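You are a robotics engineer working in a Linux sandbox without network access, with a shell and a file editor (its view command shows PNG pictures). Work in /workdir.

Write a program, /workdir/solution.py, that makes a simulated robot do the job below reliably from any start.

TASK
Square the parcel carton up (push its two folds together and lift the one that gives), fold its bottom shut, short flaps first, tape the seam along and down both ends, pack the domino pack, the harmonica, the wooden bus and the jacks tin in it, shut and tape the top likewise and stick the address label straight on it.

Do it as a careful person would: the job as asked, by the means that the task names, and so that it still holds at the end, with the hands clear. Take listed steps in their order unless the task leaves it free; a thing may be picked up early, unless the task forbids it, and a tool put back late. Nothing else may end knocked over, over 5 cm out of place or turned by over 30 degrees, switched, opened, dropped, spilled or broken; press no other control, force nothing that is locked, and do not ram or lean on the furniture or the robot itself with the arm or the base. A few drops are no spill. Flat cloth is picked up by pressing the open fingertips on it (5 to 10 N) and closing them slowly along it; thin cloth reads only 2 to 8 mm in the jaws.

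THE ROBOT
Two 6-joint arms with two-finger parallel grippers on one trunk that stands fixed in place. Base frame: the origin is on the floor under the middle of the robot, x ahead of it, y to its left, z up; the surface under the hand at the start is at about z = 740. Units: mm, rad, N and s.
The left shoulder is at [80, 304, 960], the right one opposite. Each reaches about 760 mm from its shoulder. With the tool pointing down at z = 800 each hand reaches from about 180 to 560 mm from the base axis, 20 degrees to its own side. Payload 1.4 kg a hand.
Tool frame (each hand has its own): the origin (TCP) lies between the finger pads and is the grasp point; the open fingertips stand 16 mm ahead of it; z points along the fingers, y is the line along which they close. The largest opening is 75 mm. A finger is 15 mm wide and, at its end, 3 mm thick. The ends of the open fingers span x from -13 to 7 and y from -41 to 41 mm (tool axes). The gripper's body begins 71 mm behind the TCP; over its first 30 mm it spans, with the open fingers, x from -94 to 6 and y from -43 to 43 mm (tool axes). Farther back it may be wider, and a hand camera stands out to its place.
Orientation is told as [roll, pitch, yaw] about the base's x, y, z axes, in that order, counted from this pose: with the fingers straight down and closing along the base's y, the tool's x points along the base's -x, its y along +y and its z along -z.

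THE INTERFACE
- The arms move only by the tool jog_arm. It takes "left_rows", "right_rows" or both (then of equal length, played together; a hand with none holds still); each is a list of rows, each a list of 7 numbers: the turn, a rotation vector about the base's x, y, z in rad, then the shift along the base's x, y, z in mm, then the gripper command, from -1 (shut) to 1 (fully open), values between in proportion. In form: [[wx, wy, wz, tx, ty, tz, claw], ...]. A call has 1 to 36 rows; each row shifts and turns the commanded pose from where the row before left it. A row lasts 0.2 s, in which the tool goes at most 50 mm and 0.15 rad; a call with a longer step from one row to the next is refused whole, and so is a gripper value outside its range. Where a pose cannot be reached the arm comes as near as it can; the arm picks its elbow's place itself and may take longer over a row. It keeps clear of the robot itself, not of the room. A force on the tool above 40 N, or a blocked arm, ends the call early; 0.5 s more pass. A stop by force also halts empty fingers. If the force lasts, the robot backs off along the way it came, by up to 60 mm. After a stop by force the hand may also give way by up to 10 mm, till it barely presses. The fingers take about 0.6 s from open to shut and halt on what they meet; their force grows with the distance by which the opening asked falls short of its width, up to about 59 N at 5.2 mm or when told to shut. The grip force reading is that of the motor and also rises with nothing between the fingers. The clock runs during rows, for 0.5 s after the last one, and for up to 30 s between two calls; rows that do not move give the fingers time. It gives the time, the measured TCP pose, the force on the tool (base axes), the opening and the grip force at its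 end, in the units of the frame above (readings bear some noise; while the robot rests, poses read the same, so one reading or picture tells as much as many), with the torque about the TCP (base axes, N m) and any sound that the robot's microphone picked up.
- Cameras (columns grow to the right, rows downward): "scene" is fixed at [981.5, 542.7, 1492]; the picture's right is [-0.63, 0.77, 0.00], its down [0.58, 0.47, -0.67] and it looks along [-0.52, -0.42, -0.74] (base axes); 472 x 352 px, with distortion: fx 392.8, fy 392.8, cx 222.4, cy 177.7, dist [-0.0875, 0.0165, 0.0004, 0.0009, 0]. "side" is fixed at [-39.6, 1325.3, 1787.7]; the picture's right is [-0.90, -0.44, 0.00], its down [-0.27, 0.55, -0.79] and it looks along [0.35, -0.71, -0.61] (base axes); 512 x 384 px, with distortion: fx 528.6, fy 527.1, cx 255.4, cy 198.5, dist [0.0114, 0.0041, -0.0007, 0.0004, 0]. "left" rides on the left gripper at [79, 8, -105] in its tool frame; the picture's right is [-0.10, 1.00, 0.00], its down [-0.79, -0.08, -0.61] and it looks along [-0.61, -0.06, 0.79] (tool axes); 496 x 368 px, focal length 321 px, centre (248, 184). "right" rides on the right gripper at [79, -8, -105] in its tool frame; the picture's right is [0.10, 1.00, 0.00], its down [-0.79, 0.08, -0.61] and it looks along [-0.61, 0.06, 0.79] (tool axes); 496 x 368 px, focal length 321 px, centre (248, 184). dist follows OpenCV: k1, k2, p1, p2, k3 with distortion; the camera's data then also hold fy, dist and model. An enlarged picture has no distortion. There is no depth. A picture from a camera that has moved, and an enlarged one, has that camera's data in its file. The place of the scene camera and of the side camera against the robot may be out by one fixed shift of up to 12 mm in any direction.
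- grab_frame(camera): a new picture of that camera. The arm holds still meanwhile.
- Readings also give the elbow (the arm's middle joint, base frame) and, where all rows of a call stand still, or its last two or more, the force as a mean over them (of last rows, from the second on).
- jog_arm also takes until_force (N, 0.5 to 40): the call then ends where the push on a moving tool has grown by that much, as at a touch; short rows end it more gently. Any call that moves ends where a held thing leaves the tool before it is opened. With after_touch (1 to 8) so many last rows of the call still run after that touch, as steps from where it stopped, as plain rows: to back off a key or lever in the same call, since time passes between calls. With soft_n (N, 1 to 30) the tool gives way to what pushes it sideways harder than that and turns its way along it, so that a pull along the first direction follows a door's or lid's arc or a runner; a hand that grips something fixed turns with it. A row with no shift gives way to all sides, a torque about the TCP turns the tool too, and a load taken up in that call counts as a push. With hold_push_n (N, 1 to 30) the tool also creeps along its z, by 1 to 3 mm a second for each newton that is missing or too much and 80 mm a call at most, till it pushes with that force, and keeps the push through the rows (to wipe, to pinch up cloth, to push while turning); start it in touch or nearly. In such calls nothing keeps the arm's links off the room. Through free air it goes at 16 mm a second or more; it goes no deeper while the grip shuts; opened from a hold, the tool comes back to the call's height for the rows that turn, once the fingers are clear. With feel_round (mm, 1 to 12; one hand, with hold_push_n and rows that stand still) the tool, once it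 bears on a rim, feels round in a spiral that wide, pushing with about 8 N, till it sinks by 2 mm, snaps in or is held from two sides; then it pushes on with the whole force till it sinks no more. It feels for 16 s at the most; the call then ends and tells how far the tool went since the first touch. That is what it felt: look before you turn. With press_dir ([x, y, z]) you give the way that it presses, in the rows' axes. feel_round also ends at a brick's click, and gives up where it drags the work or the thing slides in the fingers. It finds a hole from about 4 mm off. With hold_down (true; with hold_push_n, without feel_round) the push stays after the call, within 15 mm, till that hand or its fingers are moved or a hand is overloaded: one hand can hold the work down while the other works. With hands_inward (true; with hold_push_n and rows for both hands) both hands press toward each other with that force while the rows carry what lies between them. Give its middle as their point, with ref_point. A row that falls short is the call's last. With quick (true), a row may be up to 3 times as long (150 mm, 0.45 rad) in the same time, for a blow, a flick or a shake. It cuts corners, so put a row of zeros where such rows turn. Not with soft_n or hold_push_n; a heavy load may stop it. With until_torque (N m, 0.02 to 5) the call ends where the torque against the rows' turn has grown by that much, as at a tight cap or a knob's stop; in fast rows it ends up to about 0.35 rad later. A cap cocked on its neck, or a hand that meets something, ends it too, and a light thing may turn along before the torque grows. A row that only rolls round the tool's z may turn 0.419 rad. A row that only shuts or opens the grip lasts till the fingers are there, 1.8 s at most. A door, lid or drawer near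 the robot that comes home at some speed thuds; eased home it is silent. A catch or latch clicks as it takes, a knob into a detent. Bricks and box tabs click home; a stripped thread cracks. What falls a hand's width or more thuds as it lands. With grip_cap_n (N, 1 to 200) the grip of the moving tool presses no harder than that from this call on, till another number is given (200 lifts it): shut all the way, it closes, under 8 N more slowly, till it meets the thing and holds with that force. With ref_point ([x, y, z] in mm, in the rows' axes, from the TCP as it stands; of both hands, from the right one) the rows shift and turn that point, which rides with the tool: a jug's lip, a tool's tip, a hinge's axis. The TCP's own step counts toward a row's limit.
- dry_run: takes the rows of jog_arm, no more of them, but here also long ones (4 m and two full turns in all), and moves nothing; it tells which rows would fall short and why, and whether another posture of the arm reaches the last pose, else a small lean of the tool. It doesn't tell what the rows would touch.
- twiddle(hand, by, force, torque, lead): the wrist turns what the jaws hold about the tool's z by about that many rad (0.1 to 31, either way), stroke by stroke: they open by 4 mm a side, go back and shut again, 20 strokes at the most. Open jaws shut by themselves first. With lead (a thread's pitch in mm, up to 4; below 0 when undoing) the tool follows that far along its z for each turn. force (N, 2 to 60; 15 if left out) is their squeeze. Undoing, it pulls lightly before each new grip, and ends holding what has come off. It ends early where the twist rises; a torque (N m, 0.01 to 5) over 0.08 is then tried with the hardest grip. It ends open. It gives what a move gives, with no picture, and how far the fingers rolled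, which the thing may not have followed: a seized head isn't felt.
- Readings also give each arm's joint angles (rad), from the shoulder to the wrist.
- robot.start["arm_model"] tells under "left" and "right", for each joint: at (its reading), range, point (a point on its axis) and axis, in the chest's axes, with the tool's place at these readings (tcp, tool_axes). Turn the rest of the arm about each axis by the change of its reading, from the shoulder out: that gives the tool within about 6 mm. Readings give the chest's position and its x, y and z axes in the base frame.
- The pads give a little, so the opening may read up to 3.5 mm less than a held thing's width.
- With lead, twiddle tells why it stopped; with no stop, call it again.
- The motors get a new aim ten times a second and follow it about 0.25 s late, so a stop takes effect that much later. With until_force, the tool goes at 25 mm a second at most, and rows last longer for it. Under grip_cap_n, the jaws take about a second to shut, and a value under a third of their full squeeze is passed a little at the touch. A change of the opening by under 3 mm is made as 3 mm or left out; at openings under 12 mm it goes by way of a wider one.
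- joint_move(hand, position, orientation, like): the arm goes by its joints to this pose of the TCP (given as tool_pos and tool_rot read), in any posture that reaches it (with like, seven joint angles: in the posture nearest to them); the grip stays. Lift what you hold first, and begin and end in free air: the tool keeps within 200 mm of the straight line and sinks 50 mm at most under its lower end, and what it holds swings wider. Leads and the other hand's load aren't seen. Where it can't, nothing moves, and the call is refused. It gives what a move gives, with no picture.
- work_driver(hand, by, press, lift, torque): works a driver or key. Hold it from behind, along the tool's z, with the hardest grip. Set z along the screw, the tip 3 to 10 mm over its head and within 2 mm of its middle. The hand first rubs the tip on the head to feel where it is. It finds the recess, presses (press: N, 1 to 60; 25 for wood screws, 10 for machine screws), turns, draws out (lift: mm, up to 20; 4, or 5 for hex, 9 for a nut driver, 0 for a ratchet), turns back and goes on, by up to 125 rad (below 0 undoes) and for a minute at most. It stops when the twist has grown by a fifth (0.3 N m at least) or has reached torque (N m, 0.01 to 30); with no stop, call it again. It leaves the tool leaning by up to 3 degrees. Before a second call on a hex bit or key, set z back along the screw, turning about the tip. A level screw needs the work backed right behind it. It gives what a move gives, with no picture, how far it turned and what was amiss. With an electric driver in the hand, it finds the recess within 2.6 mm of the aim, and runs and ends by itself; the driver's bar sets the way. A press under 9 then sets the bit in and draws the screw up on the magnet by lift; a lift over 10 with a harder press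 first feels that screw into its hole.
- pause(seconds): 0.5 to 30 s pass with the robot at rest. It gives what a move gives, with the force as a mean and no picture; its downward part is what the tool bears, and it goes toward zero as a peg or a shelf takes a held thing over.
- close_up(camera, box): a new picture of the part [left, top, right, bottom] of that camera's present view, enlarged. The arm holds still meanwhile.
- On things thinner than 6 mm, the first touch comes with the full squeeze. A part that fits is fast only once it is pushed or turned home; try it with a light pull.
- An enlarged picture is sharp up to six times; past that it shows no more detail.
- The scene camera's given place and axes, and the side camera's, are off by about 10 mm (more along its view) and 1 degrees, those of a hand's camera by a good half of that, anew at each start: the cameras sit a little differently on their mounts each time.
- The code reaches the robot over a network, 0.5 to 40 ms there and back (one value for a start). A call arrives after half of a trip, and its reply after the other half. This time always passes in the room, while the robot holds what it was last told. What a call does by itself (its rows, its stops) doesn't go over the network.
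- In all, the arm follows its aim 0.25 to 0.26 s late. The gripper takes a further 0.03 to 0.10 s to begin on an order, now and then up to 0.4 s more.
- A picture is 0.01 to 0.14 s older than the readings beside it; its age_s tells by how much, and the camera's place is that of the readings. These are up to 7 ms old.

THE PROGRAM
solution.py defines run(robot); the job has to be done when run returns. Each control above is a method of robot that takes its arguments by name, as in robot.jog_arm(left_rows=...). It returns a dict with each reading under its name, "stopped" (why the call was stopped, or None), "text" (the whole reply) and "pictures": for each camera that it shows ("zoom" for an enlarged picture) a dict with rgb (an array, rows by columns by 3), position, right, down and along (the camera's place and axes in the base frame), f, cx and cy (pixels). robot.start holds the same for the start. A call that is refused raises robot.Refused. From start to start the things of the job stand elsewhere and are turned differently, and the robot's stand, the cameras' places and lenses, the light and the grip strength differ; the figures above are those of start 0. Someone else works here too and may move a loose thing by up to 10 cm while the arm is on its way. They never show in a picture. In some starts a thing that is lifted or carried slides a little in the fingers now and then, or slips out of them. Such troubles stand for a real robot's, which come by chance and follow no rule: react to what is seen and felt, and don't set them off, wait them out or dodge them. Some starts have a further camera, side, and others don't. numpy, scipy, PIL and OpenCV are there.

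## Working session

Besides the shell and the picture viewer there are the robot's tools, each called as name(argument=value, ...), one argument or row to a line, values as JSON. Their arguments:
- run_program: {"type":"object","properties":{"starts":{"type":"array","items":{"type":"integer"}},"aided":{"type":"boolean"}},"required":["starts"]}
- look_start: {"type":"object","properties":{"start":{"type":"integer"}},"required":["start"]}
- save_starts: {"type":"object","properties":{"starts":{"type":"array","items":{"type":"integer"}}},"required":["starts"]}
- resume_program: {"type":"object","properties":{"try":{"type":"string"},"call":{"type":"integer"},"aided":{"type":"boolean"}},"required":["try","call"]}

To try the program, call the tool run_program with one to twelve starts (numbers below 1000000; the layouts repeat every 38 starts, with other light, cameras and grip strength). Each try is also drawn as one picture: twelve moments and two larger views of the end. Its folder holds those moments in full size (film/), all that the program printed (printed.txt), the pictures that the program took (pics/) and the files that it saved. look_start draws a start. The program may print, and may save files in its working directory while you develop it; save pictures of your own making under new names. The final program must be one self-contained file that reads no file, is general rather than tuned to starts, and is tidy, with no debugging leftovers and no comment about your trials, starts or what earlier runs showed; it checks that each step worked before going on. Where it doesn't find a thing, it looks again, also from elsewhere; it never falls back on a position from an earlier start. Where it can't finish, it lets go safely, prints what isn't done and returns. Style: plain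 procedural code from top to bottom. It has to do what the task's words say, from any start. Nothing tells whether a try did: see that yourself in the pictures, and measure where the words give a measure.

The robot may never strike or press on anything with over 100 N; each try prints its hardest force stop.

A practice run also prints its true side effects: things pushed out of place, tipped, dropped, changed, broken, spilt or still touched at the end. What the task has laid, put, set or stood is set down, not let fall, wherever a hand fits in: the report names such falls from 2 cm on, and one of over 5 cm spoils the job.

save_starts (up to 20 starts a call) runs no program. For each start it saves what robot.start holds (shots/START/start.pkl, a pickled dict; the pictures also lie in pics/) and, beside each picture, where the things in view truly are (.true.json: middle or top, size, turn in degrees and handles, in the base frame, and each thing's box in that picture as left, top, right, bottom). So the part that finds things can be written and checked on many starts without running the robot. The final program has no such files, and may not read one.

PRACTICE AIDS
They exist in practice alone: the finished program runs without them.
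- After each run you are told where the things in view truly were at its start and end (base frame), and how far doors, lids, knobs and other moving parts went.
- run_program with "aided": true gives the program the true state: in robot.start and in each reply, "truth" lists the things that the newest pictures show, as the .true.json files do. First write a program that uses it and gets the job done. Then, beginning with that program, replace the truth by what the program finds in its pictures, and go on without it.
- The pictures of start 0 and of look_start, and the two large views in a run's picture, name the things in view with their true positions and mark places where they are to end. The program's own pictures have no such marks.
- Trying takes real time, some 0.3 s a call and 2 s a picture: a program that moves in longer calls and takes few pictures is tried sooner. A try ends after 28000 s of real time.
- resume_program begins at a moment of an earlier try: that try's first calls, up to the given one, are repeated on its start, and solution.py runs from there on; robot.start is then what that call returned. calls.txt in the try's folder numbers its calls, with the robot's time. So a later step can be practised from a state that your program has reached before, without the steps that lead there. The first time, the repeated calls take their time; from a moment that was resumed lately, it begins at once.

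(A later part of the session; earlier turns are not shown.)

run_program(
  starts=[93,94,95,76,79,90,99,100,101,102,103,104],
  aided=true,
)

```text
start 93: the program ran to its end; ended at 1278 s after 433 calls; force stops 0; side effects: none; picture: runs/097_start93/film.png
truly, at the start (base frame, mm): parcel carton middle [510.0, 42.0, 751.0], turned -91.0 degrees; domino pack middle [384.0, 383.0, 763.0], turned 12.0 degrees; parcel carton inside top [470.0, 43.0, 827.0], turned -91.0 degrees; harmonica middle [362.0, 218.0, 759.0], turned 135.0 degrees; wooden bus middle [454.0, -460.0, 764.0], turned 78.0 degrees; jacks tin middle [484.0, 284.0, 763.0], turned -125.0 degrees; address label middle [582.0, 276.0, 824.0], turned -91.0 degrees; red tape gun middle [488.0, -334.0, 778.0], turned 1.0 degrees; teal painting shirt middle [481.0, 579.0, 772.0], its own corners (two of the hem, then the upper outer ends) [[396.0, 565.0, 742.0], [473.0, 583.0, 741.0], [529.0, 481.0, 741.0], [424.0, 653.0, 741.0]], the middle of its top edge [571.0, 552.0, 742.0], 20% lying open; parcel carton right bottom flap middle [427.0, -142.0, 753.0], turned to -0.0 degrees (shut 90.0, open 0.0); parcel carton back bottom flap middle [424.0, -107.0, 760.0], turned to 0.0 degrees (shut 90.0, open 0.0); parcel carton back wall middle [508.0, -108.0, 760.0], turned to 178.0 degrees (shut 90.0, open 0.0)
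truly, at the end (base frame, mm): parcel carton middle [394.0, -3.0, 796.0], turned 19.0 degrees; domino pack middle [429.0, -75.0, 770.0], turned 20.0 degrees; harmonica middle [436.0, -118.0, 766.0], turned -161.0 degrees; wooden bus middle [409.0, -32.0, 767.0], turned 20.0 degrees; jacks tin middle [431.0, -72.0, 798.0], turned 140.0 degrees; address label middle [420.0, -54.0, 844.0], turned -71.0 degrees; red tape gun middle [488.0, -335.0, 778.0], turned 0.0 degrees; parcel carton left top flap middle [351.0, -97.0, 837.0], turned to 92.1 degrees (shut 90.0, open 0.0); parcel carton back top flap middle [437.0, -110.0, 842.0], turned to 90.3 degrees (shut 90.0, open 0.0); teal painting shirt middle [481.0, 579.0, 772.0], its own corners (two of the hem, then the upper outer ends) [[396.0, 565.0, 742.0], [473.0, 583.0, 741.0], [529.0, 481.0, 741.0], [424.0, 653.0, 741.0]], the middle of its top edge [571.0, 552.0, 742.0], 20% lying open; parcel carton back wall middle [449.0, -146.0, 796.0], turned to 92.6 degrees (shut 90.0, open 0.0); parcel carton left wall middle [316.0, -111.0, 796.0], turned to 87.4 degrees (shut 90.0, open 0.0); label feeder middle [615.0, 276.0, 786.0], turned -91.0 degrees; parcel carton front top flap middle [406.0, -39.0, 842.0], turned to 90.4 degrees (shut 90.0, open 0.0); parcel carton left bottom flap middle [351.0, -97.0, 754.0], turned to 89.7 degrees (shut 90.0, open 0.0); parcel carton back bottom flap middle [437.0, -110.0, 751.0], turned to 90.0 degrees (shut 90.0, open 0.0)
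truly, parts that move: parcel carton right bottom flap turns from 90 (shut) to 0 (open) degrees: -0 at the start, -1.2 to 154.8 on the way, 89.7 at the end; parcel carton back bottom flap turns from 90 (shut) to 0 (open) degrees: 0 at the start, -4.8 to 90.4 on the way, 90 at the end; parcel carton back wall turns from 90 (shut) to 0 (open) degrees: 178 at the start, 47.6 to 178 on the way, 92.6 at the end; parcel carton left bottom flap turns from 90 (shut) to 0 (open) degrees: 0 at the start, -0.4 to 155.4 on the way, 89.7 at the end; parcel carton left wall turns from 90 (shut) to 0 (open) degrees: 2 at the start, 2 to 132.4 on the way, 87.4 at the end; parcel carton front bottom flap turns from 90 (shut) to 0 (open) degrees: 0 at the start, -0.5 to 90.4 on the way, 90 at the end; parcel carton left top flap turns from 90 (shut) to 0 (open) degrees: 0 at the start, 0 to 154.3 on the way, 92.1 at the end; parcel carton back top flap turns from 90 (shut) to 0 (open) degrees: 0 at the start, -2.5 to 90.4 on the way, 90.3 at the end
[425] The label lies 1 degrees off the seam's line.

start 94: the program ran to its end; ended at 1271 s after 447 calls; force stops 0; side effects: none; picture: runs/097_start94/film.png
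truly, at the start (base frame, mm): parcel carton middle [405.0, 5.0, 751.0], turned -90.0 degrees; domino pack middle [254.0, 326.0, 763.0], turned -155.0 degrees; parcel carton inside top [365.0, 5.0, 827.0], turned -90.0 degrees; harmonica middle [285.0, 215.0, 759.0], turned -93.0 degrees; wooden bus middle [344.0, -523.0, 761.0], turned -108.0 degrees; jacks tin middle [380.0, 366.0, 763.0], turned 164.0 degrees; address label middle [473.0, 240.0, 824.0], turned -90.0 degrees; red tape gun middle [389.0, -371.0, 778.0], turned 2.0 degrees; label feeder middle [506.0, 240.0, 786.0], turned -90.0 degrees; parcel carton left bottom flap middle [325.0, 40.0, 757.0], turned to 0.0 degrees (shut 90.0, open 0.0); parcel carton left wall middle [405.0, 40.0, 757.0], turned to 2.0 degrees (shut 90.0, open 0.0); parcel carton front bottom flap middle [321.0, 5.0, 751.0], turned to 0.0 degrees (shut 90.0, open 0.0); parcel carton left top flap middle [485.0, 40.0, 757.0], turned to 0.0 degrees (shut 90.0, open 0.0); parcel carton right bottom flap middle [325.0, -180.0, 753.0], turned to -0.0 degrees (shut 90.0, open 0.0); parcel carton right wall middle [405.0, -180.0, 753.0], turned to 2.0 degrees (shut 90.0, open 0.0); parcel carton back bottom flap middle [321.0, -145.0, 760.0], turned to 0.0 degrees (shut 90.0, open 0.0)
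truly, at the end (base frame, mm): parcel carton middle [438.0, -36.0, 796.0], turned 17.0 degrees; wooden bus middle [452.0, -67.0, 767.0], turned -167.0 degrees; jacks tin middle [469.0, -108.0, 798.0], turned 137.0 degrees; address label middle [459.0, -79.0, 844.0], turned -74.0 degrees; red tape gun middle [390.0, -369.0, 778.0], turned 2.0 degrees; teal painting shirt middle [381.0, 529.0, 772.0], its own corners (two of the hem, then the upper outer ends) [[296.0, 515.0, 742.0], [373.0, 533.0, 741.0], [429.0, 431.0, 741.0], [324.0, 603.0, 741.0]], the middle of its top edge [471.0, 502.0, 742.0], 20% lying open; parcel carton left top flap middle [393.0, -129.0, 837.0], turned to 92.3 degrees (shut 90.0, open 0.0); parcel carton back top flap middle [478.0, -144.0, 842.0], turned to 90.3 degrees (shut 90.0, open 0.0); label feeder middle [506.0, 240.0, 786.0], turned -90.0 degrees; parcel carton left wall middle [357.0, -141.0, 796.0], turned to 87.4 degrees (shut 90.0, open 0.0); parcel carton back wall middle [489.0, -181.0, 796.0], turned to 92.6 degrees (shut 90.0, open 0.0); parcel carton front top flap middle [449.0, -72.0, 842.0], turned to 90.3 degrees (shut 90.0, open 0.0); parcel carton back bottom flap middle [478.0, -144.0, 751.0], turned to 90.0 degrees (shut 90.0, open 0.0); parcel carton right top flap middle [535.0, -88.0, 836.0], turned to 93.3 degrees (shut 90.0, open 0.0); packing board middle [405.0, -70.0, 744.0], turned -90.0 degrees; parcel carton front bottom flap middle [449.0, -72.0, 751.0], turned to 90.0 degrees (shut 90.0, open 0.0)
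truly, parts that move: parcel carton left bottom flap turns from 90 (shut) to 0 (open) degrees: 0 at the start, -0.6 to 155.3 on the way, 89.7 at the end; parcel carton left wall turns from 90 (shut) to 0 (open) degrees: 2 at the start, 2 to 130 on the way, 87.4 at the end; parcel carton front bottom flap turns from 90 (shut) to 0 (open) degrees: 0 at the start, -0.7 to 90.4 on the way, 90 at the end; parcel carton left top flap turns from 90 (shut) to 0 (open) degrees: 0 at the start, 0 to 154.6 on the way, 92.3 at the end; parcel carton right bottom flap turns from 90 (shut) to 0 (open) degrees: -0 at the start, -0.1 to 153.1 on the way, 89.7 at the end; parcel carton right wall turns from 90 (shut) to 0 (open) degrees: 2 at the start, 2 to 130 on the way, 87.4 at the end; parcel carton back bottom flap turns from 90 (shut) to 0 (open) degrees: 0 at the start, -7.9 to 90.4 on the way, 90 at the end; parcel carton back wall turns from 90 (shut) to 0 (open) degrees: 178 at the start, 50 to 178 on the way, 92.6 at the end
[202] Could not pack the harmonica: stopped in row 12 (left hand): the held thing left the tool; the commanded pose is now the measured 
[203] The harmonica has slipped from the fingers.
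[439] The label lies 1 degrees off the seam's line.

start 95: the program ran to its end; ended at 1239 s after 429 calls; force stops 0; side effects: none; picture: runs/097_start95/film.png
truly, at the start (base frame, mm): parcel carton middle [455.0, -36.0, 751.0], turned -89.0 degrees; domino pack middle [306.0, 295.0, 763.0], turned 168.0 degrees; parcel carton inside top [415.0, -37.0, 827.0], turned -89.0 degrees; harmonica middle [289.0, 109.0, 759.0], turned -99.0 degrees; wooden bus middle [576.0, -547.0, 764.0], turned 64.0 degrees; jacks tin middle [412.0, 168.0, 763.0], turned -79.0 degrees; address label middle [520.0, 199.0, 824.0], turned -89.0 degrees; parcel carton left bottom flap middle [374.0, -2.0, 757.0], turned to 0.0 degrees (shut 90.0, open 0.0); parcel carton front bottom flap middle [371.0, -38.0, 751.0], turned to 0.0 degrees (shut 90.0, open 0.0); parcel carton back bottom flap middle [373.0, -187.0, 760.0], turned to 0.0 degrees (shut 90.0, open 0.0); parcel carton left wall middle [454.0, -1.0, 757.0], turned to 2.0 degrees (shut 90.0, open 0.0); parcel carton right bottom flap middle [377.0, -222.0, 753.0], turned to -0.0 degrees (shut 90.0, open 0.0); packing board middle [456.0, -111.0, 744.0], turned -89.0 degrees; parcel carton back wall middle [457.0, -186.0, 760.0], turned to 178.0 degrees (shut 90.0, open 0.0); label feeder middle [553.0, 200.0, 786.0], turned -89.0 degrees; parcel carton right wall middle [457.0, -222.0, 753.0], turned to 2.0 degrees (shut 90.0, open 0.0)
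truly, at the end (base frame, mm): parcel carton middle [429.0, -38.0, 796.0], turned 19.0 degrees; harmonica middle [475.0, -156.0, 766.0], turned -160.0 degrees; wooden bus middle [446.0, -71.0, 769.0], turned -161.0 degrees; jacks tin middle [463.0, -116.0, 798.0], turned 74.0 degrees; address label middle [445.0, -85.0, 844.0], turned -74.0 degrees; red tape gun middle [448.0, -414.0, 778.0], turned 2.0 degrees; teal painting shirt middle [431.0, 479.0, 772.0], its own corners (two of the hem, then the upper outer ends) [[346.0, 465.0, 742.0], [423.0, 483.0, 741.0], [479.0, 381.0, 741.0], [374.0, 553.0, 741.0]], the middle of its top edge [521.0, 452.0, 742.0], 20% lying open; parcel carton left top flap middle [386.0, -132.0, 837.0], turned to 91.6 degrees (shut 90.0, open 0.0); parcel carton back top flap middle [472.0, -145.0, 842.0], turned to 90.3 degrees (shut 90.0, open 0.0); parcel carton left wall middle [350.0, -146.0, 796.0], turned to 87.5 degrees (shut 90.0, open 0.0); parcel carton back wall middle [484.0, -181.0, 796.0], turned to 92.5 degrees (shut 90.0, open 0.0); parcel carton front top flap middle [441.0, -74.0, 842.0], turned to 90.3 degrees (shut 90.0, open 0.0); parcel carton left bottom flap middle [386.0, -132.0, 754.0], turned to 89.7 degrees (shut 90.0, open 0.0); label feeder middle [553.0, 200.0, 786.0], turned -89.0 degrees; parcel carton back bottom flap middle [472.0, -145.0, 751.0], turned to 90.0 degrees (shut 90.0, open 0.0); parcel carton right top flap middle [527.0, -88.0, 836.0], turned to 93.3 degrees (shut 90.0, open 0.0)
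truly, parts that move: parcel carton left bottom flap turns from 90 (shut) to 0 (open) degrees: 0 at the start, -0.7 to 156.8 on the way, 89.7 at the end; parcel carton front bottom flap turns from 90 (shut) to 0 (open) degrees: 0 at the start, -0.7 to 90.4 on the way, 90 at the end; parcel carton back bottom flap turns from 90 (shut) to 0 (open) degrees: 0 at the start, -4.5 to 90.4 on the way, 90 at the end; parcel carton left wall turns from 90 (shut) to 0 (open) degrees: 2 at the start, 2 to 130 on the way, 87.5 at the end; parcel carton right bottom flap turns from 90 (shut) to 0 (open) degrees: -0 at the start, -0 to 152.9 on the way, 89.7 at the end; parcel carton back wall turns from 90 (shut) to 0 (open) degrees: 178 at the start, 50 to 178 on the way, 92.5 at the end; parcel carton right wall turns from 90 (shut) to 0 (open) degrees: 2 at the start, 2 to 130 on the way, 87.5 at the end; parcel carton back top flap turns from 90 (shut) to 0 (open) degrees: 0 at the start, -0.6 to 90.4 on the way, 90.3 at the end
[421] The label lies 3 degrees off the seam's line.

start 76: the program ran to its end; ended at 1402 s after 489 calls; force stops 0; side effects: none; picture: runs/097_start76/film.png
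truly, at the start (base frame, mm): parcel carton middle [517.0, 148.0, 751.0], turned -89.0 degrees; domino pack middle [355.0, 418.0, 763.0], turned 24.0 degrees; parcel carton inside top [477.0, 148.0, 827.0], turned -89.0 degrees; harmonica middle [328.0, 251.0, 757.0], turned 107.0 degrees; wooden bus middle [631.0, -331.0, 764.0], turned 180.0 degrees; jacks tin middle [474.0, 353.0, 763.0], turned -79.0 degrees; address label middle [582.0, 384.0, 824.0], turned -89.0 degrees; parcel carton back bottom flap middle [435.0, -3.0, 760.0], turned to 0.0 degrees (shut 90.0, open 0.0); parcel carton right bottom flap middle [439.0, -38.0, 753.0], turned to -0.0 degrees (shut 90.0, open 0.0); parcel carton left bottom flap middle [437.0, 182.0, 757.0], turned to 0.0 degrees (shut 90.0, open 0.0); parcel carton front bottom flap middle [433.0, 147.0, 751.0], turned to 0.0 degrees (shut 90.0, open 0.0); parcel carton back wall middle [519.0, -2.0, 760.0], turned to 178.0 degrees (shut 90.0, open 0.0); parcel carton left wall middle [517.0, 183.0, 757.0], turned to 2.0 degrees (shut 90.0, open 0.0); packing board middle [518.0, 73.0, 744.0], turned -89.0 degrees; label feeder middle [615.0, 384.0, 786.0], turned -89.0 degrees; red tape gun middle [505.0, -228.0, 778.0], turned 3.0 degrees
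truly, at the end (base frame, mm): parcel carton middle [415.0, 12.0, 796.0], turned 21.0 degrees; domino pack middle [448.0, -60.0, 775.0], turned 15.0 degrees; harmonica middle [462.0, -101.0, 766.0], turned 22.0 degrees; wooden bus middle [430.0, -18.0, 767.0], turned -168.0 degrees; jacks tin middle [464.0, -90.0, 796.0], turned -168.0 degrees; address label middle [440.0, -34.0, 844.0], turned -71.0 degrees; parcel carton left top flap middle [377.0, -84.0, 836.0], turned to 93.5 degrees (shut 90.0, open 0.0); parcel carton back top flap middle [463.0, -94.0, 842.0], turned to 90.2 degrees (shut 90.0, open 0.0); parcel carton left wall middle [342.0, -100.0, 796.0], turned to 87.5 degrees (shut 90.0, open 0.0); red tape gun middle [517.0, -222.0, 778.0], turned 2.0 degrees; parcel carton back wall middle [477.0, -129.0, 796.0], turned to 92.5 degrees (shut 90.0, open 0.0); label feeder middle [615.0, 385.0, 786.0], turned -89.0 degrees; parcel carton left bottom flap middle [377.0, -84.0, 754.0], turned to 89.7 degrees (shut 90.0, open 0.0); parcel carton front top flap middle [429.0, -24.0, 842.0], turned to 90.4 degrees (shut 90.0, open 0.0); parcel carton back bottom flap middle [463.0, -94.0, 751.0], turned to 90.0 degrees (shut 90.0, open 0.0); teal painting shirt middle [481.0, 679.0, 772.0], its own corners (two of the hem, then the upper outer ends) [[396.0, 665.0, 742.0], [473.0, 683.0, 741.0], [529.0, 581.0, 741.0], [424.0, 753.0, 741.0]], the middle of its top edge [571.0, 652.0, 742.0], 20% lying open
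truly, parts that move: parcel carton back bottom flap turns from 90 (shut) to 0 (open) degrees: 0 at the start, -5.8 to 90.4 on the way, 90 at the end; parcel carton right bottom flap turns from 90 (shut) to 0 (open) degrees: -0 at the start, -0 to 156.4 on the way, 89.7 at the end; parcel carton left bottom flap turns from 90 (shut) to 0 (open) degrees: 0 at the start, -1.1 to 156.5 on the way, 89.7 at the end; parcel carton front bottom flap turns from 90 (shut) to 0 (open) degrees: 0 at the start, -1 to 90.4 on the way, 90 at the end; parcel carton back wall turns from 90 (shut) to 0 (open) degrees: 178 at the start, 48.6 to 178 on the way, 92.5 at the end; parcel carton left wall turns from 90 (shut) to 0 (open) degrees: 2 at the start, 2 to 131.4 on the way, 87.5 at the end; parcel carton left top flap turns from 90 (shut) to 0 (open) degrees: 0 at the start, 0 to 156.4 on the way, 93.5 at the end; parcel carton front top flap turns from 90 (shut) to 0 (open) degrees: 0 at the start, 0 to 90.4 on the way, 90.4 at the end
[74] Could not raise the fold: the fold has not stayed up
[481] The label lies 2 degrees off the seam's line.

start 79: the program ran to its end; ended at 1426 s after 491 calls; force stops 0; side effects: none; picture: runs/097_start79/film.png
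truly, at the start (base frame, mm): parcel carton middle [507.0, 69.0, 751.0], turned -90.0 degrees; domino pack middle [392.0, 302.0, 763.0], turned 100.0 degrees; parcel carton inside top [467.0, 69.0, 827.0], turned -90.0 degrees; harmonica middle [346.0, 144.0, 759.0], turned 88.0 degrees; wooden bus middle [552.0, -423.0, 764.0], turned 152.0 degrees; jacks tin middle [472.0, 321.0, 763.0], turned 72.0 degrees; address label middle [577.0, 303.0, 824.0], turned -90.0 degrees; parcel carton back bottom flap middle [422.0, -80.0, 760.0], turned to 0.0 degrees (shut 90.0, open 0.0); parcel carton left bottom flap middle [427.0, 105.0, 757.0], turned to 0.0 degrees (shut 90.0, open 0.0); parcel carton right bottom flap middle [425.0, -115.0, 753.0], turned to -0.0 degrees (shut 90.0, open 0.0); parcel carton front bottom flap middle [423.0, 70.0, 751.0], turned to 0.0 degrees (shut 90.0, open 0.0); parcel carton left wall middle [507.0, 104.0, 757.0], turned to 2.0 degrees (shut 90.0, open 0.0); parcel carton back wall middle [505.0, -81.0, 760.0], turned to 178.0 degrees (shut 90.0, open 0.0); packing board middle [506.0, -6.0, 744.0], turned -90.0 degrees; parcel carton right wall middle [505.0, -116.0, 753.0], turned to 2.0 degrees (shut 90.0, open 0.0); label feeder middle [610.0, 303.0, 786.0], turned -90.0 degrees
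truly, at the end (base frame, mm): parcel carton middle [403.0, -33.0, 796.0], turned 20.0 degrees; harmonica middle [448.0, -149.0, 766.0], turned 15.0 degrees; wooden bus middle [418.0, -60.0, 767.0], turned -159.0 degrees; jacks tin middle [433.0, -102.0, 798.0], turned -23.0 degrees; address label middle [429.0, -74.0, 844.0], turned -68.0 degrees; parcel carton left top flap middle [362.0, -128.0, 836.0], turned to 92.9 degrees (shut 90.0, open 0.0); red tape gun middle [491.0, -307.0, 778.0], turned -2.0 degrees; parcel carton back top flap middle [448.0, -140.0, 842.0], turned to 90.3 degrees (shut 90.0, open 0.0); parcel carton left wall middle [326.0, -142.0, 796.0], turned to 87.4 degrees (shut 90.0, open 0.0); parcel carton back wall middle [461.0, -176.0, 796.0], turned to 92.5 degrees (shut 90.0, open 0.0); teal painting shirt middle [481.0, 579.0, 772.0], its own corners (two of the hem, then the upper outer ends) [[396.0, 565.0, 742.0], [473.0, 583.0, 741.0], [529.0, 481.0, 741.0], [424.0, 653.0, 741.0]], the middle of its top edge [571.0, 552.0, 742.0], 20% lying open; parcel carton front top flap middle [416.0, -69.0, 842.0], turned to 90.4 degrees (shut 90.0, open 0.0); label feeder middle [610.0, 303.0, 786.0], turned -90.0 degrees; parcel carton back bottom flap middle [448.0, -140.0, 751.0], turned to 90.0 degrees (shut 90.0, open 0.0); parcel carton right top flap middle [502.0, -81.0, 836.0], turned to 93.4 degrees (shut 90.0, open 0.0)
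truly, parts that move: parcel carton back bottom flap turns from 90 (shut) to 0 (open) degrees: 0 at the start, -4.9 to 90.4 on the way, 90 at the end; parcel carton left bottom flap turns from 90 (shut) to 0 (open) degrees: 0 at the start, -0.1 to 156.2 on the way, 89.7 at the end; parcel carton right bottom flap turns from 90 (shut) to 0 (open) degrees: -0 at the start, -0.1 to 155.9 on the way, 89.7 at the end; parcel carton front bottom flap turns from 90 (shut) to 0 (open) degrees: 0 at the start, -0.7 to 90.4 on the way, 90 at the end; parcel carton left wall turns from 90 (shut) to 0 (open) degrees: 2 at the start, 2 to 130.1 on the way, 87.4 at the end; parcel carton back wall turns from 90 (shut) to 0 (open) degrees: 178 at the start, 49.9 to 178 on the way, 92.5 at the end; parcel carton right wall turns from 90 (shut) to 0 (open) degrees: 2 at the start, 2 to 130.1 on the way, 87.4 at the end; parcel carton left top flap turns from 90 (shut) to 0 (open) degrees: 0 at the start, 0 to 155.6 on the way, 92.9 at the end
[196] Could not turn the carton over: the carton has not turned over
[218] Could not turn the carton over: the carton has not turned over
[483] The label lies 2 degrees off the seam's line.

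start 90: the program ran to its end; ended at 547 s after 200 calls; force stops 1, the hardest at 40 N; side effects: none; picture: runs/097_start90/film.png
truly, at the start (base frame, mm): parcel carton middle [353.0, 120.0, 751.0], turned -91.0 degrees; domino pack middle [242.0, 479.0, 763.0], turned -151.0 degrees; parcel carton inside top [313.0, 121.0, 827.0], turned -91.0 degrees; harmonica middle [219.0, 308.0, 759.0], turned -77.0 degrees; wooden bus middle [288.0, -402.0, 764.0], turned 35.0 degrees; jacks tin middle [335.0, 373.0, 763.0], turned -4.0 degrees; address label middle [426.0, 354.0, 824.0], turned -91.0 degrees; parcel carton back bottom flap middle [266.0, -28.0, 760.0], turned to 0.0 degrees (shut 90.0, open 0.0); parcel carton back wall middle [349.0, -30.0, 760.0], turned to 178.0 degrees (shut 90.0, open 0.0); packing board middle [351.0, 45.0, 744.0], turned -91.0 degrees; parcel carton front bottom flap middle [269.0, 122.0, 751.0], turned to 0.0 degrees (shut 90.0, open 0.0); parcel carton left bottom flap middle [274.0, 157.0, 757.0], turned to 0.0 degrees (shut 90.0, open 0.0); parcel carton left wall middle [354.0, 155.0, 757.0], turned to 2.0 degrees (shut 90.0, open 0.0); parcel carton back top flap middle [433.0, -32.0, 760.0], turned to 0.0 degrees (shut 90.0, open 0.0); label feeder middle [459.0, 353.0, 786.0], turned -91.0 degrees; parcel carton front top flap middle [437.0, 118.0, 751.0], turned to 0.0 degrees (shut 90.0, open 0.0)
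truly, at the end (base frame, mm): parcel carton middle [390.0, 6.0, 870.0], turned -157.0 degrees; domino pack middle [242.0, 479.0, 763.0], turned -151.0 degrees; parcel carton inside top [420.0, -65.0, 910.0], turned -157.0 degrees; harmonica middle [219.0, 308.0, 759.0], turned -77.0 degrees; wooden bus middle [288.0, -402.0, 764.0], turned 35.0 degrees; jacks tin middle [335.0, 373.0, 763.0], turned -4.0 degrees; address label middle [427.0, 356.0, 824.0], turned -92.0 degrees; parcel carton front bottom flap middle [402.0, -22.0, 939.0], turned to 53.3 degrees (shut 90.0, open 0.0); parcel carton back bottom flap middle [432.0, -110.0, 939.0], turned to 53.2 degrees (shut 90.0, open 0.0); parcel carton right bottom flap middle [350.0, -97.0, 911.0], turned to 92.2 degrees (shut 90.0, open 0.0); parcel carton right wall middle [314.0, -111.0, 870.0], turned to 87.4 degrees (shut 90.0, open 0.0); parcel carton left bottom flap middle [484.0, -35.0, 910.0], turned to 92.8 degrees (shut 90.0, open 0.0); parcel carton back wall middle [445.0, -138.0, 870.0], turned to 92.6 degrees (shut 90.0, open 0.0); parcel carton left wall middle [520.0, -22.0, 870.0], turned to 87.4 degrees (shut 90.0, open 0.0); red tape gun middle [372.0, -255.0, 778.0], turned 1.0 degrees; parcel carton right top flap middle [314.0, -110.0, 791.0], turned to -0.0 degrees (shut 90.0, open 0.0)
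truly, parts that move: parcel carton back bottom flap turns from 90 (shut) to 0 (open) degrees: 0 at the start, -4.6 to 90.4 on the way, 53.2 at the end; parcel carton back wall turns from 90 (shut) to 0 (open) degrees: 178 at the start, 49.2 to 178 on the way, 92.6 at the end; parcel carton front bottom flap turns from 90 (shut) to 0 (open) degrees: 0 at the start, -2.4 to 90.4 on the way, 53.3 at the end; parcel carton left bottom flap turns from 90 (shut) to 0 (open) degrees: 0 at the start, -0.9 to 155.8 on the way, 92.8 at the end; parcel carton left wall turns from 90 (shut) to 0 (open) degrees: 2 at the start, 2 to 130.8 on the way, 87.4 at the end; parcel carton back top flap turns from 90 (shut) to 0 (open) degrees: 0 at the start, -1.1 to 4.1 on the way, 1.3 at the end; parcel carton front top flap turns from 90 (shut) to 0 (open) degrees: 0 at the start, 0 to 4 on the way, 1.1 at the end; parcel carton left top flap turns from 90 (shut) to 0 (open) degrees: 0 at the start, 0 to 0 on the way, 0 at the end
[165] Could not tape the bottom: stopped in row 1 (right hand): the force on the tool passed its limit at 40 N (the readings are from af
[182] Could not tape the bottom: the ends of the seam are out of reach
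[191] Could not tape the bottom: the ends of the seam are out of reach
FAILED tape the bottom

start 99: the program ran to its end; ended at 1222 s after 426 calls; force stops 0; side effects: none; picture: runs/097_start99/film.png
truly, at the start (base frame, mm): parcel carton middle [455.0, -45.0, 751.0], turned -90.0 degrees; domino pack middle [390.0, 280.0, 763.0], turned -2.0 degrees; parcel carton inside top [415.0, -45.0, 827.0], turned -90.0 degrees; harmonica middle [277.0, 7.0, 759.0], turned 70.0 degrees; wooden bus middle [451.0, -561.0, 764.0], turned 123.0 degrees; jacks tin middle [501.0, 306.0, 763.0], turned -54.0 degrees; address label middle [523.0, 190.0, 824.0], turned -90.0 degrees; parcel carton back bottom flap middle [371.0, -195.0, 760.0], turned to 0.0 degrees (shut 90.0, open 0.0); parcel carton front bottom flap middle [371.0, -45.0, 751.0], turned to 0.0 degrees (shut 90.0, open 0.0); parcel carton back wall middle [455.0, -195.0, 760.0], turned to 178.0 degrees (shut 90.0, open 0.0); parcel carton left bottom flap middle [375.0, -10.0, 757.0], turned to 0.0 degrees (shut 90.0, open 0.0); packing board middle [455.0, -120.0, 744.0], turned -90.0 degrees; parcel carton left wall middle [455.0, -10.0, 757.0], turned to 2.0 degrees (shut 90.0, open 0.0); parcel carton back top flap middle [539.0, -195.0, 760.0], turned to 0.0 degrees (shut 90.0, open 0.0); label feeder middle [556.0, 190.0, 786.0], turned -90.0 degrees; parcel carton front top flap middle [539.0, -45.0, 751.0], turned to 0.0 degrees (shut 90.0, open 0.0)
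truly, at the end (base frame, mm): parcel carton middle [413.0, -12.0, 796.0], turned 20.0 degrees; domino pack middle [450.0, -83.0, 770.0], turned 22.0 degrees; harmonica middle [466.0, -128.0, 766.0], turned 22.0 degrees; wooden bus middle [426.0, -38.0, 767.0], turned -149.0 degrees; jacks tin middle [450.0, -83.0, 798.0], turned -72.0 degrees; address label middle [435.0, -57.0, 844.0], turned -72.0 degrees; red tape gun middle [440.0, -423.0, 778.0], turned 1.0 degrees; teal painting shirt middle [431.0, 479.0, 772.0], its own corners (two of the hem, then the upper outer ends) [[346.0, 465.0, 742.0], [423.0, 483.0, 741.0], [479.0, 381.0, 741.0], [374.0, 553.0, 741.0]], the middle of its top edge [521.0, 452.0, 742.0], 20% lying open; parcel carton left top flap middle [373.0, -107.0, 838.0], turned to 90.9 degrees (shut 90.0, open 0.0); parcel carton back top flap middle [459.0, -118.0, 842.0], turned to 90.3 degrees (shut 90.0, open 0.0); parcel carton left wall middle [338.0, -122.0, 796.0], turned to 87.4 degrees (shut 90.0, open 0.0); parcel carton back wall middle [472.0, -154.0, 796.0], turned to 92.6 degrees (shut 90.0, open 0.0); parcel carton front top flap middle [426.0, -48.0, 842.0], turned to 90.3 degrees (shut 90.0, open 0.0); label feeder middle [556.0, 190.0, 786.0], turned -90.0 degrees; parcel carton left bottom flap middle [373.0, -107.0, 754.0], turned to 89.7 degrees (shut 90.0, open 0.0); parcel carton back bottom flap middle [459.0, -118.0, 751.0], turned to 90.0 degrees (shut 90.0, open 0.0)
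truly, parts that move: parcel carton back bottom flap turns from 90 (shut) to 0 (open) degrees: 0 at the start, -7.4 to 90.4 on the way, 90 at the end; parcel carton front bottom flap turns from 90 (shut) to 0 (open) degrees: 0 at the start, -0.6 to 90.4 on the way, 90 at the end; parcel carton back wall turns from 90 (shut) to 0 (open) degrees: 178 at the start, 49 to 178 on the way, 92.6 at the end; parcel carton left bottom flap turns from 90 (shut) to 0 (open) degrees: 0 at the start, -1.5 to 156.2 on the way, 89.7 at the end; parcel carton left wall turns from 90 (shut) to 0 (open) degrees: 2 at the start, 2 to 131 on the way, 87.4 at the end; parcel carton back top flap turns from 90 (shut) to 0 (open) degrees: 0 at the start, -1.2 to 90.4 on the way, 90.3 at the end; parcel carton front top flap turns from 90 (shut) to 0 (open) degrees: 0 at the start, -0.2 to 90.3 on the way, 90.3 at the end; parcel carton right bottom flap turns from 90 (shut) to 0 (open) degrees: -0 at the start, -0.1 to 154.7 on the way, 89.7 at the end
[418] The label lies 3 degrees off the seam's line.

start 100: the program ran to its end; ended at 599 s after 213 calls; force stops 0; side effects: none; picture: runs/097_start100/film.png
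truly, at the start (base frame, mm): parcel carton middle [427.0, -9.0, 751.0], turned -77.0 degrees; domino pack middle [298.0, 303.0, 763.0], turned -80.0 degrees; parcel carton inside top [389.0, -18.0, 827.0], turned -77.0 degrees; harmonica middle [337.0, 169.0, 759.0], turned 116.0 degrees; wooden bus middle [582.0, -494.0, 764.0], turned -82.0 degrees; jacks tin middle [494.0, 372.0, 763.0], turned 34.0 degrees; address label middle [523.0, 240.0, 824.0], turned -90.0 degrees; parcel carton front bottom flap middle [345.0, -28.0, 751.0], turned to 0.0 degrees (shut 90.0, open 0.0); parcel carton left bottom flap middle [341.0, 7.0, 757.0], turned to 0.0 degrees (shut 90.0, open 0.0); parcel carton back bottom flap middle [380.0, -174.0, 760.0], turned to 0.0 degrees (shut 90.0, open 0.0); parcel carton left wall middle [419.0, 25.0, 757.0], turned to 2.0 degrees (shut 90.0, open 0.0); parcel carton back wall middle [461.0, -155.0, 760.0], turned to 178.0 degrees (shut 90.0, open 0.0); packing board middle [455.0, -70.0, 744.0], turned -90.0 degrees; teal painting shirt middle [431.0, 529.0, 772.0], its own corners (two of the hem, then the upper outer ends) [[346.0, 515.0, 742.0], [423.0, 533.0, 741.0], [479.0, 431.0, 741.0], [374.0, 603.0, 741.0]], the middle of its top edge [521.0, 502.0, 742.0], 20% lying open; parcel carton front top flap middle [509.0, 10.0, 751.0], turned to 0.0 degrees (shut 90.0, open 0.0); parcel carton left top flap middle [497.0, 43.0, 757.0], turned to 0.0 degrees (shut 90.0, open 0.0)
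truly, at the end (base frame, mm): parcel carton middle [508.0, 114.0, 878.0], turned 125.0 degrees; domino pack middle [298.0, 303.0, 763.0], turned -80.0 degrees; parcel carton inside top [446.0, 68.0, 917.0], turned 125.0 degrees; harmonica middle [376.0, 200.0, 759.0], turned 64.0 degrees; wooden bus middle [582.0, -494.0, 764.0], turned -82.0 degrees; jacks tin middle [494.0, 372.0, 763.0], turned 34.0 degrees; address label middle [523.0, 240.0, 824.0], turned -90.0 degrees; parcel carton back bottom flap middle [406.0, 45.0, 947.0], turned to 53.2 degrees (shut 90.0, open 0.0); parcel carton right bottom flap middle [401.0, 130.0, 923.0], turned to 92.9 degrees (shut 90.0, open 0.0); parcel carton right wall middle [379.0, 164.0, 886.0], turned to 87.4 degrees (shut 90.0, open 0.0); parcel carton front bottom flap middle [485.0, 92.0, 946.0], turned to 52.9 degrees (shut 90.0, open 0.0); parcel carton left bottom flap middle [488.0, 11.0, 912.0], turned to 92.8 degrees (shut 90.0, open 0.0); parcel carton back wall middle [378.0, 31.0, 878.0], turned to 92.6 degrees (shut 90.0, open 0.0); parcel carton left wall middle [507.0, -19.0, 870.0], turned to 87.4 degrees (shut 90.0, open 0.0); parcel carton right top flap middle [376.0, 169.0, 807.0], turned to 0.6 degrees (shut 90.0, open 0.0); parcel carton back top flap middle [374.0, 36.0, 794.0], turned to -0.3 degrees (shut 90.0, open 0.0)
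truly, parts that move: parcel carton front bottom flap turns from 90 (shut) to 0 (open) degrees: 0 at the start, -0.6 to 90.4 on the way, 52.9 at the end; parcel carton left bottom flap turns from 90 (shut) to 0 (open) degrees: 0 at the start, -0.3 to 155.8 on the way, 92.8 at the end; parcel carton back bottom flap turns from 90 (shut) to 0 (open) degrees: 0 at the start, -4.6 to 90.4 on the way, 53.2 at the end; parcel carton left wall turns from 90 (shut) to 0 (open) degrees: 2 at the start, 2 to 131.8 on the way, 87.4 at the end; parcel carton back wall turns from 90 (shut) to 0 (open) degrees: 178 at the start, 48.2 to 178 on the way, 92.6 at the end; parcel carton front top flap turns from 90 (shut) to 0 (open) degrees: 0 at the start, -0.1 to 5.9 on the way, -0.1 at the end; parcel carton left top flap turns from 90 (shut) to 0 (open) degrees: 0 at the start, 0 to 0 on the way, 0 at the end; parcel carton back top flap turns from 90 (shut) to 0 (open) degrees: 0 at the start, -2 to 4.2 on the way, -0.3 at the end
[174] Could not tape the bottom: the tape has not taken hold
[177] Could not free the left hand: a pose is out of reach
[194] Could not tape the bottom: the ends of the seam are out of reach
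[204] Could not tape the bottom: the ends of the seam are out of reach
FAILED tape the bottom

start 101: the program ran to its end; ended at 254 s after 106 calls; force stops 0; side effects: none; picture: runs/097_start101/film.png
truly, at the start (base frame, mm): parcel carton middle [452.0, 62.0, 751.0], turned -90.0 degrees; domino pack middle [368.0, 393.0, 763.0], turned 63.0 degrees; parcel carton inside top [412.0, 62.0, 827.0], turned -90.0 degrees; harmonica middle [310.0, 254.0, 759.0], turned 152.0 degrees; wooden bus middle [538.0, -451.0, 764.0], turned -47.0 degrees; jacks tin middle [439.0, 243.0, 763.0], turned -168.0 degrees; address label middle [520.0, 297.0, 824.0], turned -90.0 degrees; parcel carton back bottom flap middle [368.0, -88.0, 760.0], turned to 0.0 degrees (shut 90.0, open 0.0); parcel carton front bottom flap middle [368.0, 62.0, 751.0], turned to 0.0 degrees (shut 90.0, open 0.0); parcel carton left bottom flap middle [372.0, 97.0, 757.0], turned to 0.0 degrees (shut 90.0, open 0.0); parcel carton back wall middle [452.0, -88.0, 760.0], turned to 178.0 degrees (shut 90.0, open 0.0); label feeder middle [553.0, 297.0, 786.0], turned -90.0 degrees; packing board middle [452.0, -13.0, 744.0], turned -90.0 degrees; parcel carton left wall middle [452.0, 97.0, 757.0], turned to 2.0 degrees (shut 90.0, open 0.0); parcel carton back top flap middle [536.0, -88.0, 760.0], turned to 0.0 degrees (shut 90.0, open 0.0); teal painting shirt middle [431.0, 579.0, 772.0], its own corners (two of the hem, then the upper outer ends) [[346.0, 565.0, 742.0], [423.0, 583.0, 741.0], [479.0, 481.0, 741.0], [374.0, 653.0, 741.0]], the middle of its top edge [521.0, 552.0, 742.0], 20% lying open
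truly, at the end (base frame, mm): domino pack middle [368.0, 393.0, 763.0], turned 63.0 degrees; parcel carton inside top [412.0, 62.0, 827.0], turned -90.0 degrees; harmonica middle [310.0, 254.0, 759.0], turned 152.0 degrees; wooden bus middle [538.0, -451.0, 764.0], turned -47.0 degrees; jacks tin middle [439.0, 243.0, 763.0], turned -168.0 degrees; address label middle [520.0, 297.0, 824.0], turned -90.0 degrees; parcel carton left bottom flap middle [372.0, 97.0, 757.0], turned to 0.0 degrees (shut 90.0, open 0.0); parcel carton left wall middle [452.0, 97.0, 757.0], turned to 2.0 degrees (shut 90.0, open 0.0); parcel carton front bottom flap middle [368.0, 62.0, 751.0], turned to 0.0 degrees (shut 90.0, open 0.0); parcel carton back bottom flap middle [368.0, -88.0, 760.0], turned to 0.0 degrees (shut 90.0, open 0.0); parcel carton back wall middle [452.0, -88.0, 760.0], turned to 178.0 degrees (shut 90.0, open 0.0); parcel carton left top flap middle [532.0, 97.0, 757.0], turned to 0.0 degrees (shut 90.0, open 0.0); red tape gun middle [435.0, -314.0, 778.0], turned 2.0 degrees; parcel carton front top flap middle [536.0, 62.0, 751.0], turned to 0.0 degrees (shut 90.0, open 0.0); packing board middle [452.0, -13.0, 744.0], turned -90.0 degrees; label feeder middle [553.0, 297.0, 786.0], turned -90.0 degrees
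truly, parts that move: parcel carton back bottom flap turns from 90 (shut) to 0 (open) degrees: 0 at the start, 0 to 0 on the way, 0 at the end; parcel carton front bottom flap turns from 90 (shut) to 0 (open) degrees: 0 at the start, 0 to 0 on the way, 0 at the end; parcel carton left bottom flap turns from 90 (shut) to 0 (open) degrees: 0 at the start, 0 to 0 on the way, 0 at the end; parcel carton back wall turns from 90 (shut) to 0 (open) degrees: 178 at the start, 178 to 178 on the way, 178 at the end; parcel carton left wall turns from 90 (shut) to 0 (open) degrees: 2 at the start, 2 to 2 on the way, 2 at the end; parcel carton back top flap turns from 90 (shut) to 0 (open) degrees: 0 at the start, 0 to 0 on the way, 0 at the end; parcel carton left top flap turns from 90 (shut) to 0 (open) degrees: 0 at the start, 0 to 0 on the way, 0 at the end; parcel carton right wall turns from 90 (shut) to 0 (open) degrees: 2 at the start, 2 to 2 on the way, 2 at the end
[46] Could not clear the board: the wooden bus cannot be found
[72] Could not clear the board: the wooden bus cannot be found
[97] Could not clear the board: the wooden bus cannot be found
FAILED clear the board

start 102: the program ran to its end; ended at 1253 s after 425 calls; force stops 0; side effects: none; picture: runs/097_start102/film.png
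truly, at the start (base frame, mm): parcel carton middle [456.0, 55.0, 751.0], turned -90.0 degrees; domino pack middle [311.0, 345.0, 763.0], turned 1.0 degrees; parcel carton inside top [416.0, 55.0, 827.0], turned -90.0 degrees; harmonica middle [316.0, 226.0, 759.0], turned 12.0 degrees; wooden bus middle [557.0, -460.0, 764.0], turned -61.0 degrees; jacks tin middle [416.0, 260.0, 763.0], turned -80.0 degrees; address label middle [524.0, 290.0, 824.0], turned -90.0 degrees; parcel carton back bottom flap middle [372.0, -95.0, 760.0], turned to 0.0 degrees (shut 90.0, open 0.0); parcel carton front bottom flap middle [372.0, 55.0, 751.0], turned to 0.0 degrees (shut 90.0, open 0.0); parcel carton left bottom flap middle [376.0, 90.0, 757.0], turned to 0.0 degrees (shut 90.0, open 0.0); label feeder middle [557.0, 290.0, 786.0], turned -90.0 degrees; parcel carton back wall middle [456.0, -95.0, 760.0], turned to 178.0 degrees (shut 90.0, open 0.0); packing board middle [456.0, -20.0, 744.0], turned -90.0 degrees; parcel carton left wall middle [456.0, 90.0, 757.0], turned to 2.0 degrees (shut 90.0, open 0.0); parcel carton back top flap middle [540.0, -95.0, 760.0], turned to 0.0 degrees (shut 90.0, open 0.0); parcel carton left top flap middle [536.0, 90.0, 757.0], turned to 0.0 degrees (shut 90.0, open 0.0)
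truly, at the end (base frame, mm): parcel carton middle [414.0, -4.0, 796.0], turned 20.0 degrees; domino pack middle [448.0, -76.0, 770.0], turned 21.0 degrees; harmonica middle [464.0, -117.0, 766.0], turned 20.0 degrees; wooden bus middle [430.0, -33.0, 767.0], turned 23.0 degrees; jacks tin middle [452.0, -74.0, 798.0], turned 56.0 degrees; address label middle [437.0, -44.0, 844.0], turned -73.0 degrees; red tape gun middle [441.0, -322.0, 778.0], turned 1.0 degrees; parcel carton left top flap middle [375.0, -99.0, 836.0], turned to 93.2 degrees (shut 90.0, open 0.0); teal painting shirt middle [431.0, 579.0, 772.0], its own corners (two of the hem, then the upper outer ends) [[346.0, 565.0, 742.0], [423.0, 583.0, 741.0], [479.0, 481.0, 741.0], [374.0, 653.0, 741.0]], the middle of its top edge [521.0, 552.0, 742.0], 20% lying open; parcel carton back top flap middle [461.0, -110.0, 842.0], turned to 90.3 degrees (shut 90.0, open 0.0); label feeder middle [557.0, 290.0, 786.0], turned -90.0 degrees; parcel carton left wall middle [340.0, -114.0, 796.0], turned to 87.4 degrees (shut 90.0, open 0.0); parcel carton back wall middle [474.0, -145.0, 796.0], turned to 92.6 degrees (shut 90.0, open 0.0); parcel carton front top flap middle [428.0, -40.0, 842.0], turned to 90.4 degrees (shut 90.0, open 0.0); parcel carton left bottom flap middle [375.0, -99.0, 754.0], turned to 89.7 degrees (shut 90.0, open 0.0); parcel carton back bottom flap middle [461.0, -110.0, 751.0], turned to 90.0 degrees (shut 90.0, open 0.0)
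truly, parts that move: parcel carton back bottom flap turns from 90 (shut) to 0 (open) degrees: 0 at the start, -5.2 to 90.4 on the way, 90 at the end; parcel carton front bottom flap turns from 90 (shut) to 0 (open) degrees: 0 at the start, -0.6 to 90.4 on the way, 90 at the end; parcel carton left bottom flap turns from 90 (shut) to 0 (open) degrees: 0 at the start, -0.7 to 156.4 on the way, 89.7 at the end; parcel carton back wall turns from 90 (shut) to 0 (open) degrees: 178 at the start, 49.5 to 178 on the way, 92.6 at the end; parcel carton left wall turns from 90 (shut) to 0 (open) degrees: 2 at the start, 2 to 130.5 on the way, 87.4 at the end; parcel carton back top flap turns from 90 (shut) to 0 (open) degrees: 0 at the start, -1.5 to 90.4 on the way, 90.3 at the end; parcel carton left top flap turns from 90 (shut) to 0 (open) degrees: 0 at the start, 0 to 155.9 on the way, 93.2 at the end; parcel carton right top flap turns from 90 (shut) to 0 (open) degrees: -0 at the start, -6.7 to 156.2 on the way, 93.4 at the end
[417] The label lies 3 degrees off the seam's line.

start 103: the program ran to its end; ended at 1347 s after 477 calls; force stops 0; side effects: none; picture: runs/097_start103/film.png
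truly, at the start (base frame, mm): parcel carton middle [496.0, -32.0, 751.0], turned -90.0 degrees; domino pack middle [340.0, 324.0, 763.0], turned -143.0 degrees; parcel carton inside top [457.0, -32.0, 827.0], turned -90.0 degrees; harmonica middle [399.0, 144.0, 759.0], turned 1.0 degrees; wooden bus middle [622.0, -538.0, 764.0], turned -141.0 degrees; jacks tin middle [485.0, 231.0, 763.0], turned 20.0 degrees; address label middle [566.0, 202.0, 824.0], turned -90.0 degrees; parcel carton back bottom flap middle [411.0, -181.0, 760.0], turned to 0.0 degrees (shut 90.0, open 0.0); parcel carton right bottom flap middle [415.0, -217.0, 753.0], turned to -0.0 degrees (shut 90.0, open 0.0); parcel carton front bottom flap middle [412.0, -32.0, 751.0], turned to 0.0 degrees (shut 90.0, open 0.0); parcel carton left bottom flap middle [417.0, 4.0, 757.0], turned to 0.0 degrees (shut 90.0, open 0.0); parcel carton back wall middle [495.0, -182.0, 760.0], turned to 178.0 degrees (shut 90.0, open 0.0); teal painting shirt middle [481.0, 479.0, 772.0], its own corners (two of the hem, then the upper outer ends) [[396.0, 465.0, 742.0], [473.0, 483.0, 741.0], [529.0, 381.0, 741.0], [424.0, 553.0, 741.0]], the middle of its top edge [571.0, 452.0, 742.0], 20% lying open; packing board middle [496.0, -107.0, 744.0], turned -90.0 degrees; parcel carton right wall middle [495.0, -217.0, 753.0], turned to 2.0 degrees (shut 90.0, open 0.0); parcel carton left wall middle [497.0, 3.0, 757.0], turned to 2.0 degrees (shut 90.0, open 0.0)
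truly, at the end (base frame, mm): parcel carton middle [410.0, -31.0, 796.0], turned 18.0 degrees; domino pack middle [439.0, -106.0, 770.0], turned -162.0 degrees; wooden bus middle [426.0, -62.0, 767.0], turned -161.0 degrees; address label middle [429.0, -78.0, 844.0], turned -74.0 degrees; red tape gun middle [480.0, -413.0, 778.0], turned 1.0 degrees; teal painting shirt middle [481.0, 479.0, 772.0], its own corners (two of the hem, then the upper outer ends) [[396.0, 465.0, 742.0], [473.0, 483.0, 741.0], [529.0, 381.0, 741.0], [424.0, 553.0, 741.0]], the middle of its top edge [571.0, 452.0, 742.0], 20% lying open; parcel carton left top flap middle [366.0, -124.0, 836.0], turned to 93.5 degrees (shut 90.0, open 0.0); parcel carton back top flap middle [451.0, -139.0, 842.0], turned to 90.3 degrees (shut 90.0, open 0.0); parcel carton back wall middle [463.0, -176.0, 796.0], turned to 92.5 degrees (shut 90.0, open 0.0); parcel carton left wall middle [330.0, -137.0, 796.0], turned to 87.5 degrees (shut 90.0, open 0.0); parcel carton front top flap middle [422.0, -68.0, 842.0], turned to 90.4 degrees (shut 90.0, open 0.0); parcel carton back bottom flap middle [451.0, -139.0, 751.0], turned to 90.0 degrees (shut 90.0, open 0.0); parcel carton right top flap middle [507.0, -83.0, 836.0], turned to 93.3 degrees (shut 90.0, open 0.0); label feeder middle [600.0, 202.0, 786.0], turned -90.0 degrees
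truly, parts that move: parcel carton back bottom flap turns from 90 (shut) to 0 (open) degrees: 0 at the start, -5.1 to 90.4 on the way, 90 at the end; parcel carton right bottom flap turns from 90 (shut) to 0 (open) degrees: -0 at the start, -0.1 to 154.8 on the way, 89.7 at the end; parcel carton front bottom flap turns from 90 (shut) to 0 (open) degrees: 0 at the start, -0.6 to 90.4 on the way, 90 at the end; parcel carton left bottom flap turns from 90 (shut) to 0 (open) degrees: 0 at the start, -0.8 to 156.6 on the way, 89.7 at the end; parcel carton back wall turns from 90 (shut) to 0 (open) degrees: 178 at the start, 50 to 178 on the way, 92.5 at the end; parcel carton right wall turns from 90 (shut) to 0 (open) degrees: 2 at the start, 2 to 130 on the way, 87.5 at the end; parcel carton left wall turns from 90 (shut) to 0 (open) degrees: 2 at the start, 2 to 130 on the way, 87.5 at the end; parcel carton back top flap turns from 90 (shut) to 0 (open) degrees: 0 at the start, -0.8 to 90.4 on the way, 90.3 at the end
[217] Could not pack the wooden bus: stopped in row 3 (right hand): the held thing left the tool; the commanded pose is now the measured
[220] The wooden bus has slipped from the fingers.
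[468] The label lies 2 degrees off the seam's line.

start 104: the program ran to its end; ended at 1239 s after 415 calls; force stops 0; side effects: none; picture: runs/097_start104/film.png
truly, at the start (base frame, mm): parcel carton middle [505.0, 55.0, 751.0], turned -90.0 degrees; domino pack middle [365.0, 387.0, 763.0], turned 179.0 degrees; parcel carton inside top [465.0, 55.0, 827.0], turned -90.0 degrees; harmonica middle [434.0, 256.0, 759.0], turned 135.0 degrees; wooden bus middle [454.0, -448.0, 764.0], turned 56.0 degrees; jacks tin middle [532.0, 405.0, 763.0], turned 100.0 degrees; address label middle [573.0, 290.0, 824.0], turned -90.0 degrees; red tape gun middle [489.0, -321.0, 778.0], turned 2.0 degrees; teal painting shirt middle [481.0, 579.0, 772.0], its own corners (two of the hem, then the upper outer ends) [[396.0, 565.0, 742.0], [473.0, 583.0, 741.0], [529.0, 481.0, 741.0], [424.0, 653.0, 741.0]], the middle of its top edge [571.0, 552.0, 742.0], 20% lying open; parcel carton right bottom flap middle [425.0, -130.0, 753.0], turned to -0.0 degrees (shut 90.0, open 0.0); parcel carton back bottom flap middle [421.0, -95.0, 760.0], turned to 0.0 degrees (shut 90.0, open 0.0); parcel carton right wall middle [505.0, -130.0, 753.0], turned to 2.0 degrees (shut 90.0, open 0.0); parcel carton back wall middle [505.0, -95.0, 760.0], turned to 178.0 degrees (shut 90.0, open 0.0)
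truly, at the end (base frame, mm): parcel carton middle [424.0, -31.0, 796.0], turned 17.0 degrees; domino pack middle [455.0, -106.0, 770.0], turned -162.0 degrees; harmonica middle [470.0, -147.0, 766.0], turned -164.0 degrees; wooden bus middle [440.0, -61.0, 769.0], turned 24.0 degrees; jacks tin middle [459.0, -103.0, 798.0], turned 68.0 degrees; address label middle [442.0, -80.0, 844.0], turned -73.0 degrees; red tape gun middle [490.0, -323.0, 778.0], turned 1.0 degrees; parcel carton left top flap middle [380.0, -124.0, 836.0], turned to 92.9 degrees (shut 90.0, open 0.0); parcel carton back top flap middle [465.0, -139.0, 842.0], turned to 90.3 degrees (shut 90.0, open 0.0); parcel carton left wall middle [344.0, -137.0, 796.0], turned to 87.4 degrees (shut 90.0, open 0.0); parcel carton back wall middle [477.0, -176.0, 796.0], turned to 92.6 degrees (shut 90.0, open 0.0); teal painting shirt middle [481.0, 579.0, 772.0], its own corners (two of the hem, then the upper outer ends) [[396.0, 565.0, 742.0], [473.0, 583.0, 741.0], [529.0, 481.0, 741.0], [424.0, 653.0, 741.0]], the middle of its top edge [571.0, 552.0, 742.0], 20% lying open; parcel carton front top flap middle [436.0, -68.0, 842.0], turned to 90.4 degrees (shut 90.0, open 0.0); label feeder middle [606.0, 290.0, 786.0], turned -90.0 degrees; parcel carton left bottom flap middle [380.0, -124.0, 754.0], turned to 89.7 degrees (shut 90.0, open 0.0); parcel carton back bottom flap middle [465.0, -139.0, 751.0], turned to 90.0 degrees (shut 90.0, open 0.0)
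truly, parts that move: parcel carton right bottom flap turns from 90 (shut) to 0 (open) degrees: -0 at the start, -0 to 155.3 on the way, 89.7 at the end; parcel carton back bottom flap turns from 90 (shut) to 0 (open) degrees: 0 at the start, -7.4 to 90.4 on the way, 90 at the end; parcel carton right wall turns from 90 (shut) to 0 (open) degrees: 2 at the start, 2 to 130.6 on the way, 87.4 at the end; parcel carton back wall turns from 90 (shut) to 0 (open) degrees: 178 at the start, 49.4 to 178 on the way, 92.6 at the end; parcel carton left bottom flap turns from 90 (shut) to 0 (open) degrees: 0 at the start, -0.2 to 155.6 on the way, 89.7 at the end; parcel carton left wall turns from 90 (shut) to 0 (open) degrees: 2 at the start, 2 to 130.6 on the way, 87.4 at the end; parcel carton front bottom flap turns from 90 (shut) to 0 (open) degrees: 0 at the start, -0.8 to 90.4 on the way, 90 at the end; parcel carton right top flap turns from 90 (shut) to 0 (open) degrees: -0 at the start, -0 to 155.6 on the way, 93 at the end
[407] The label lies 0 degrees off the seam's line.
```

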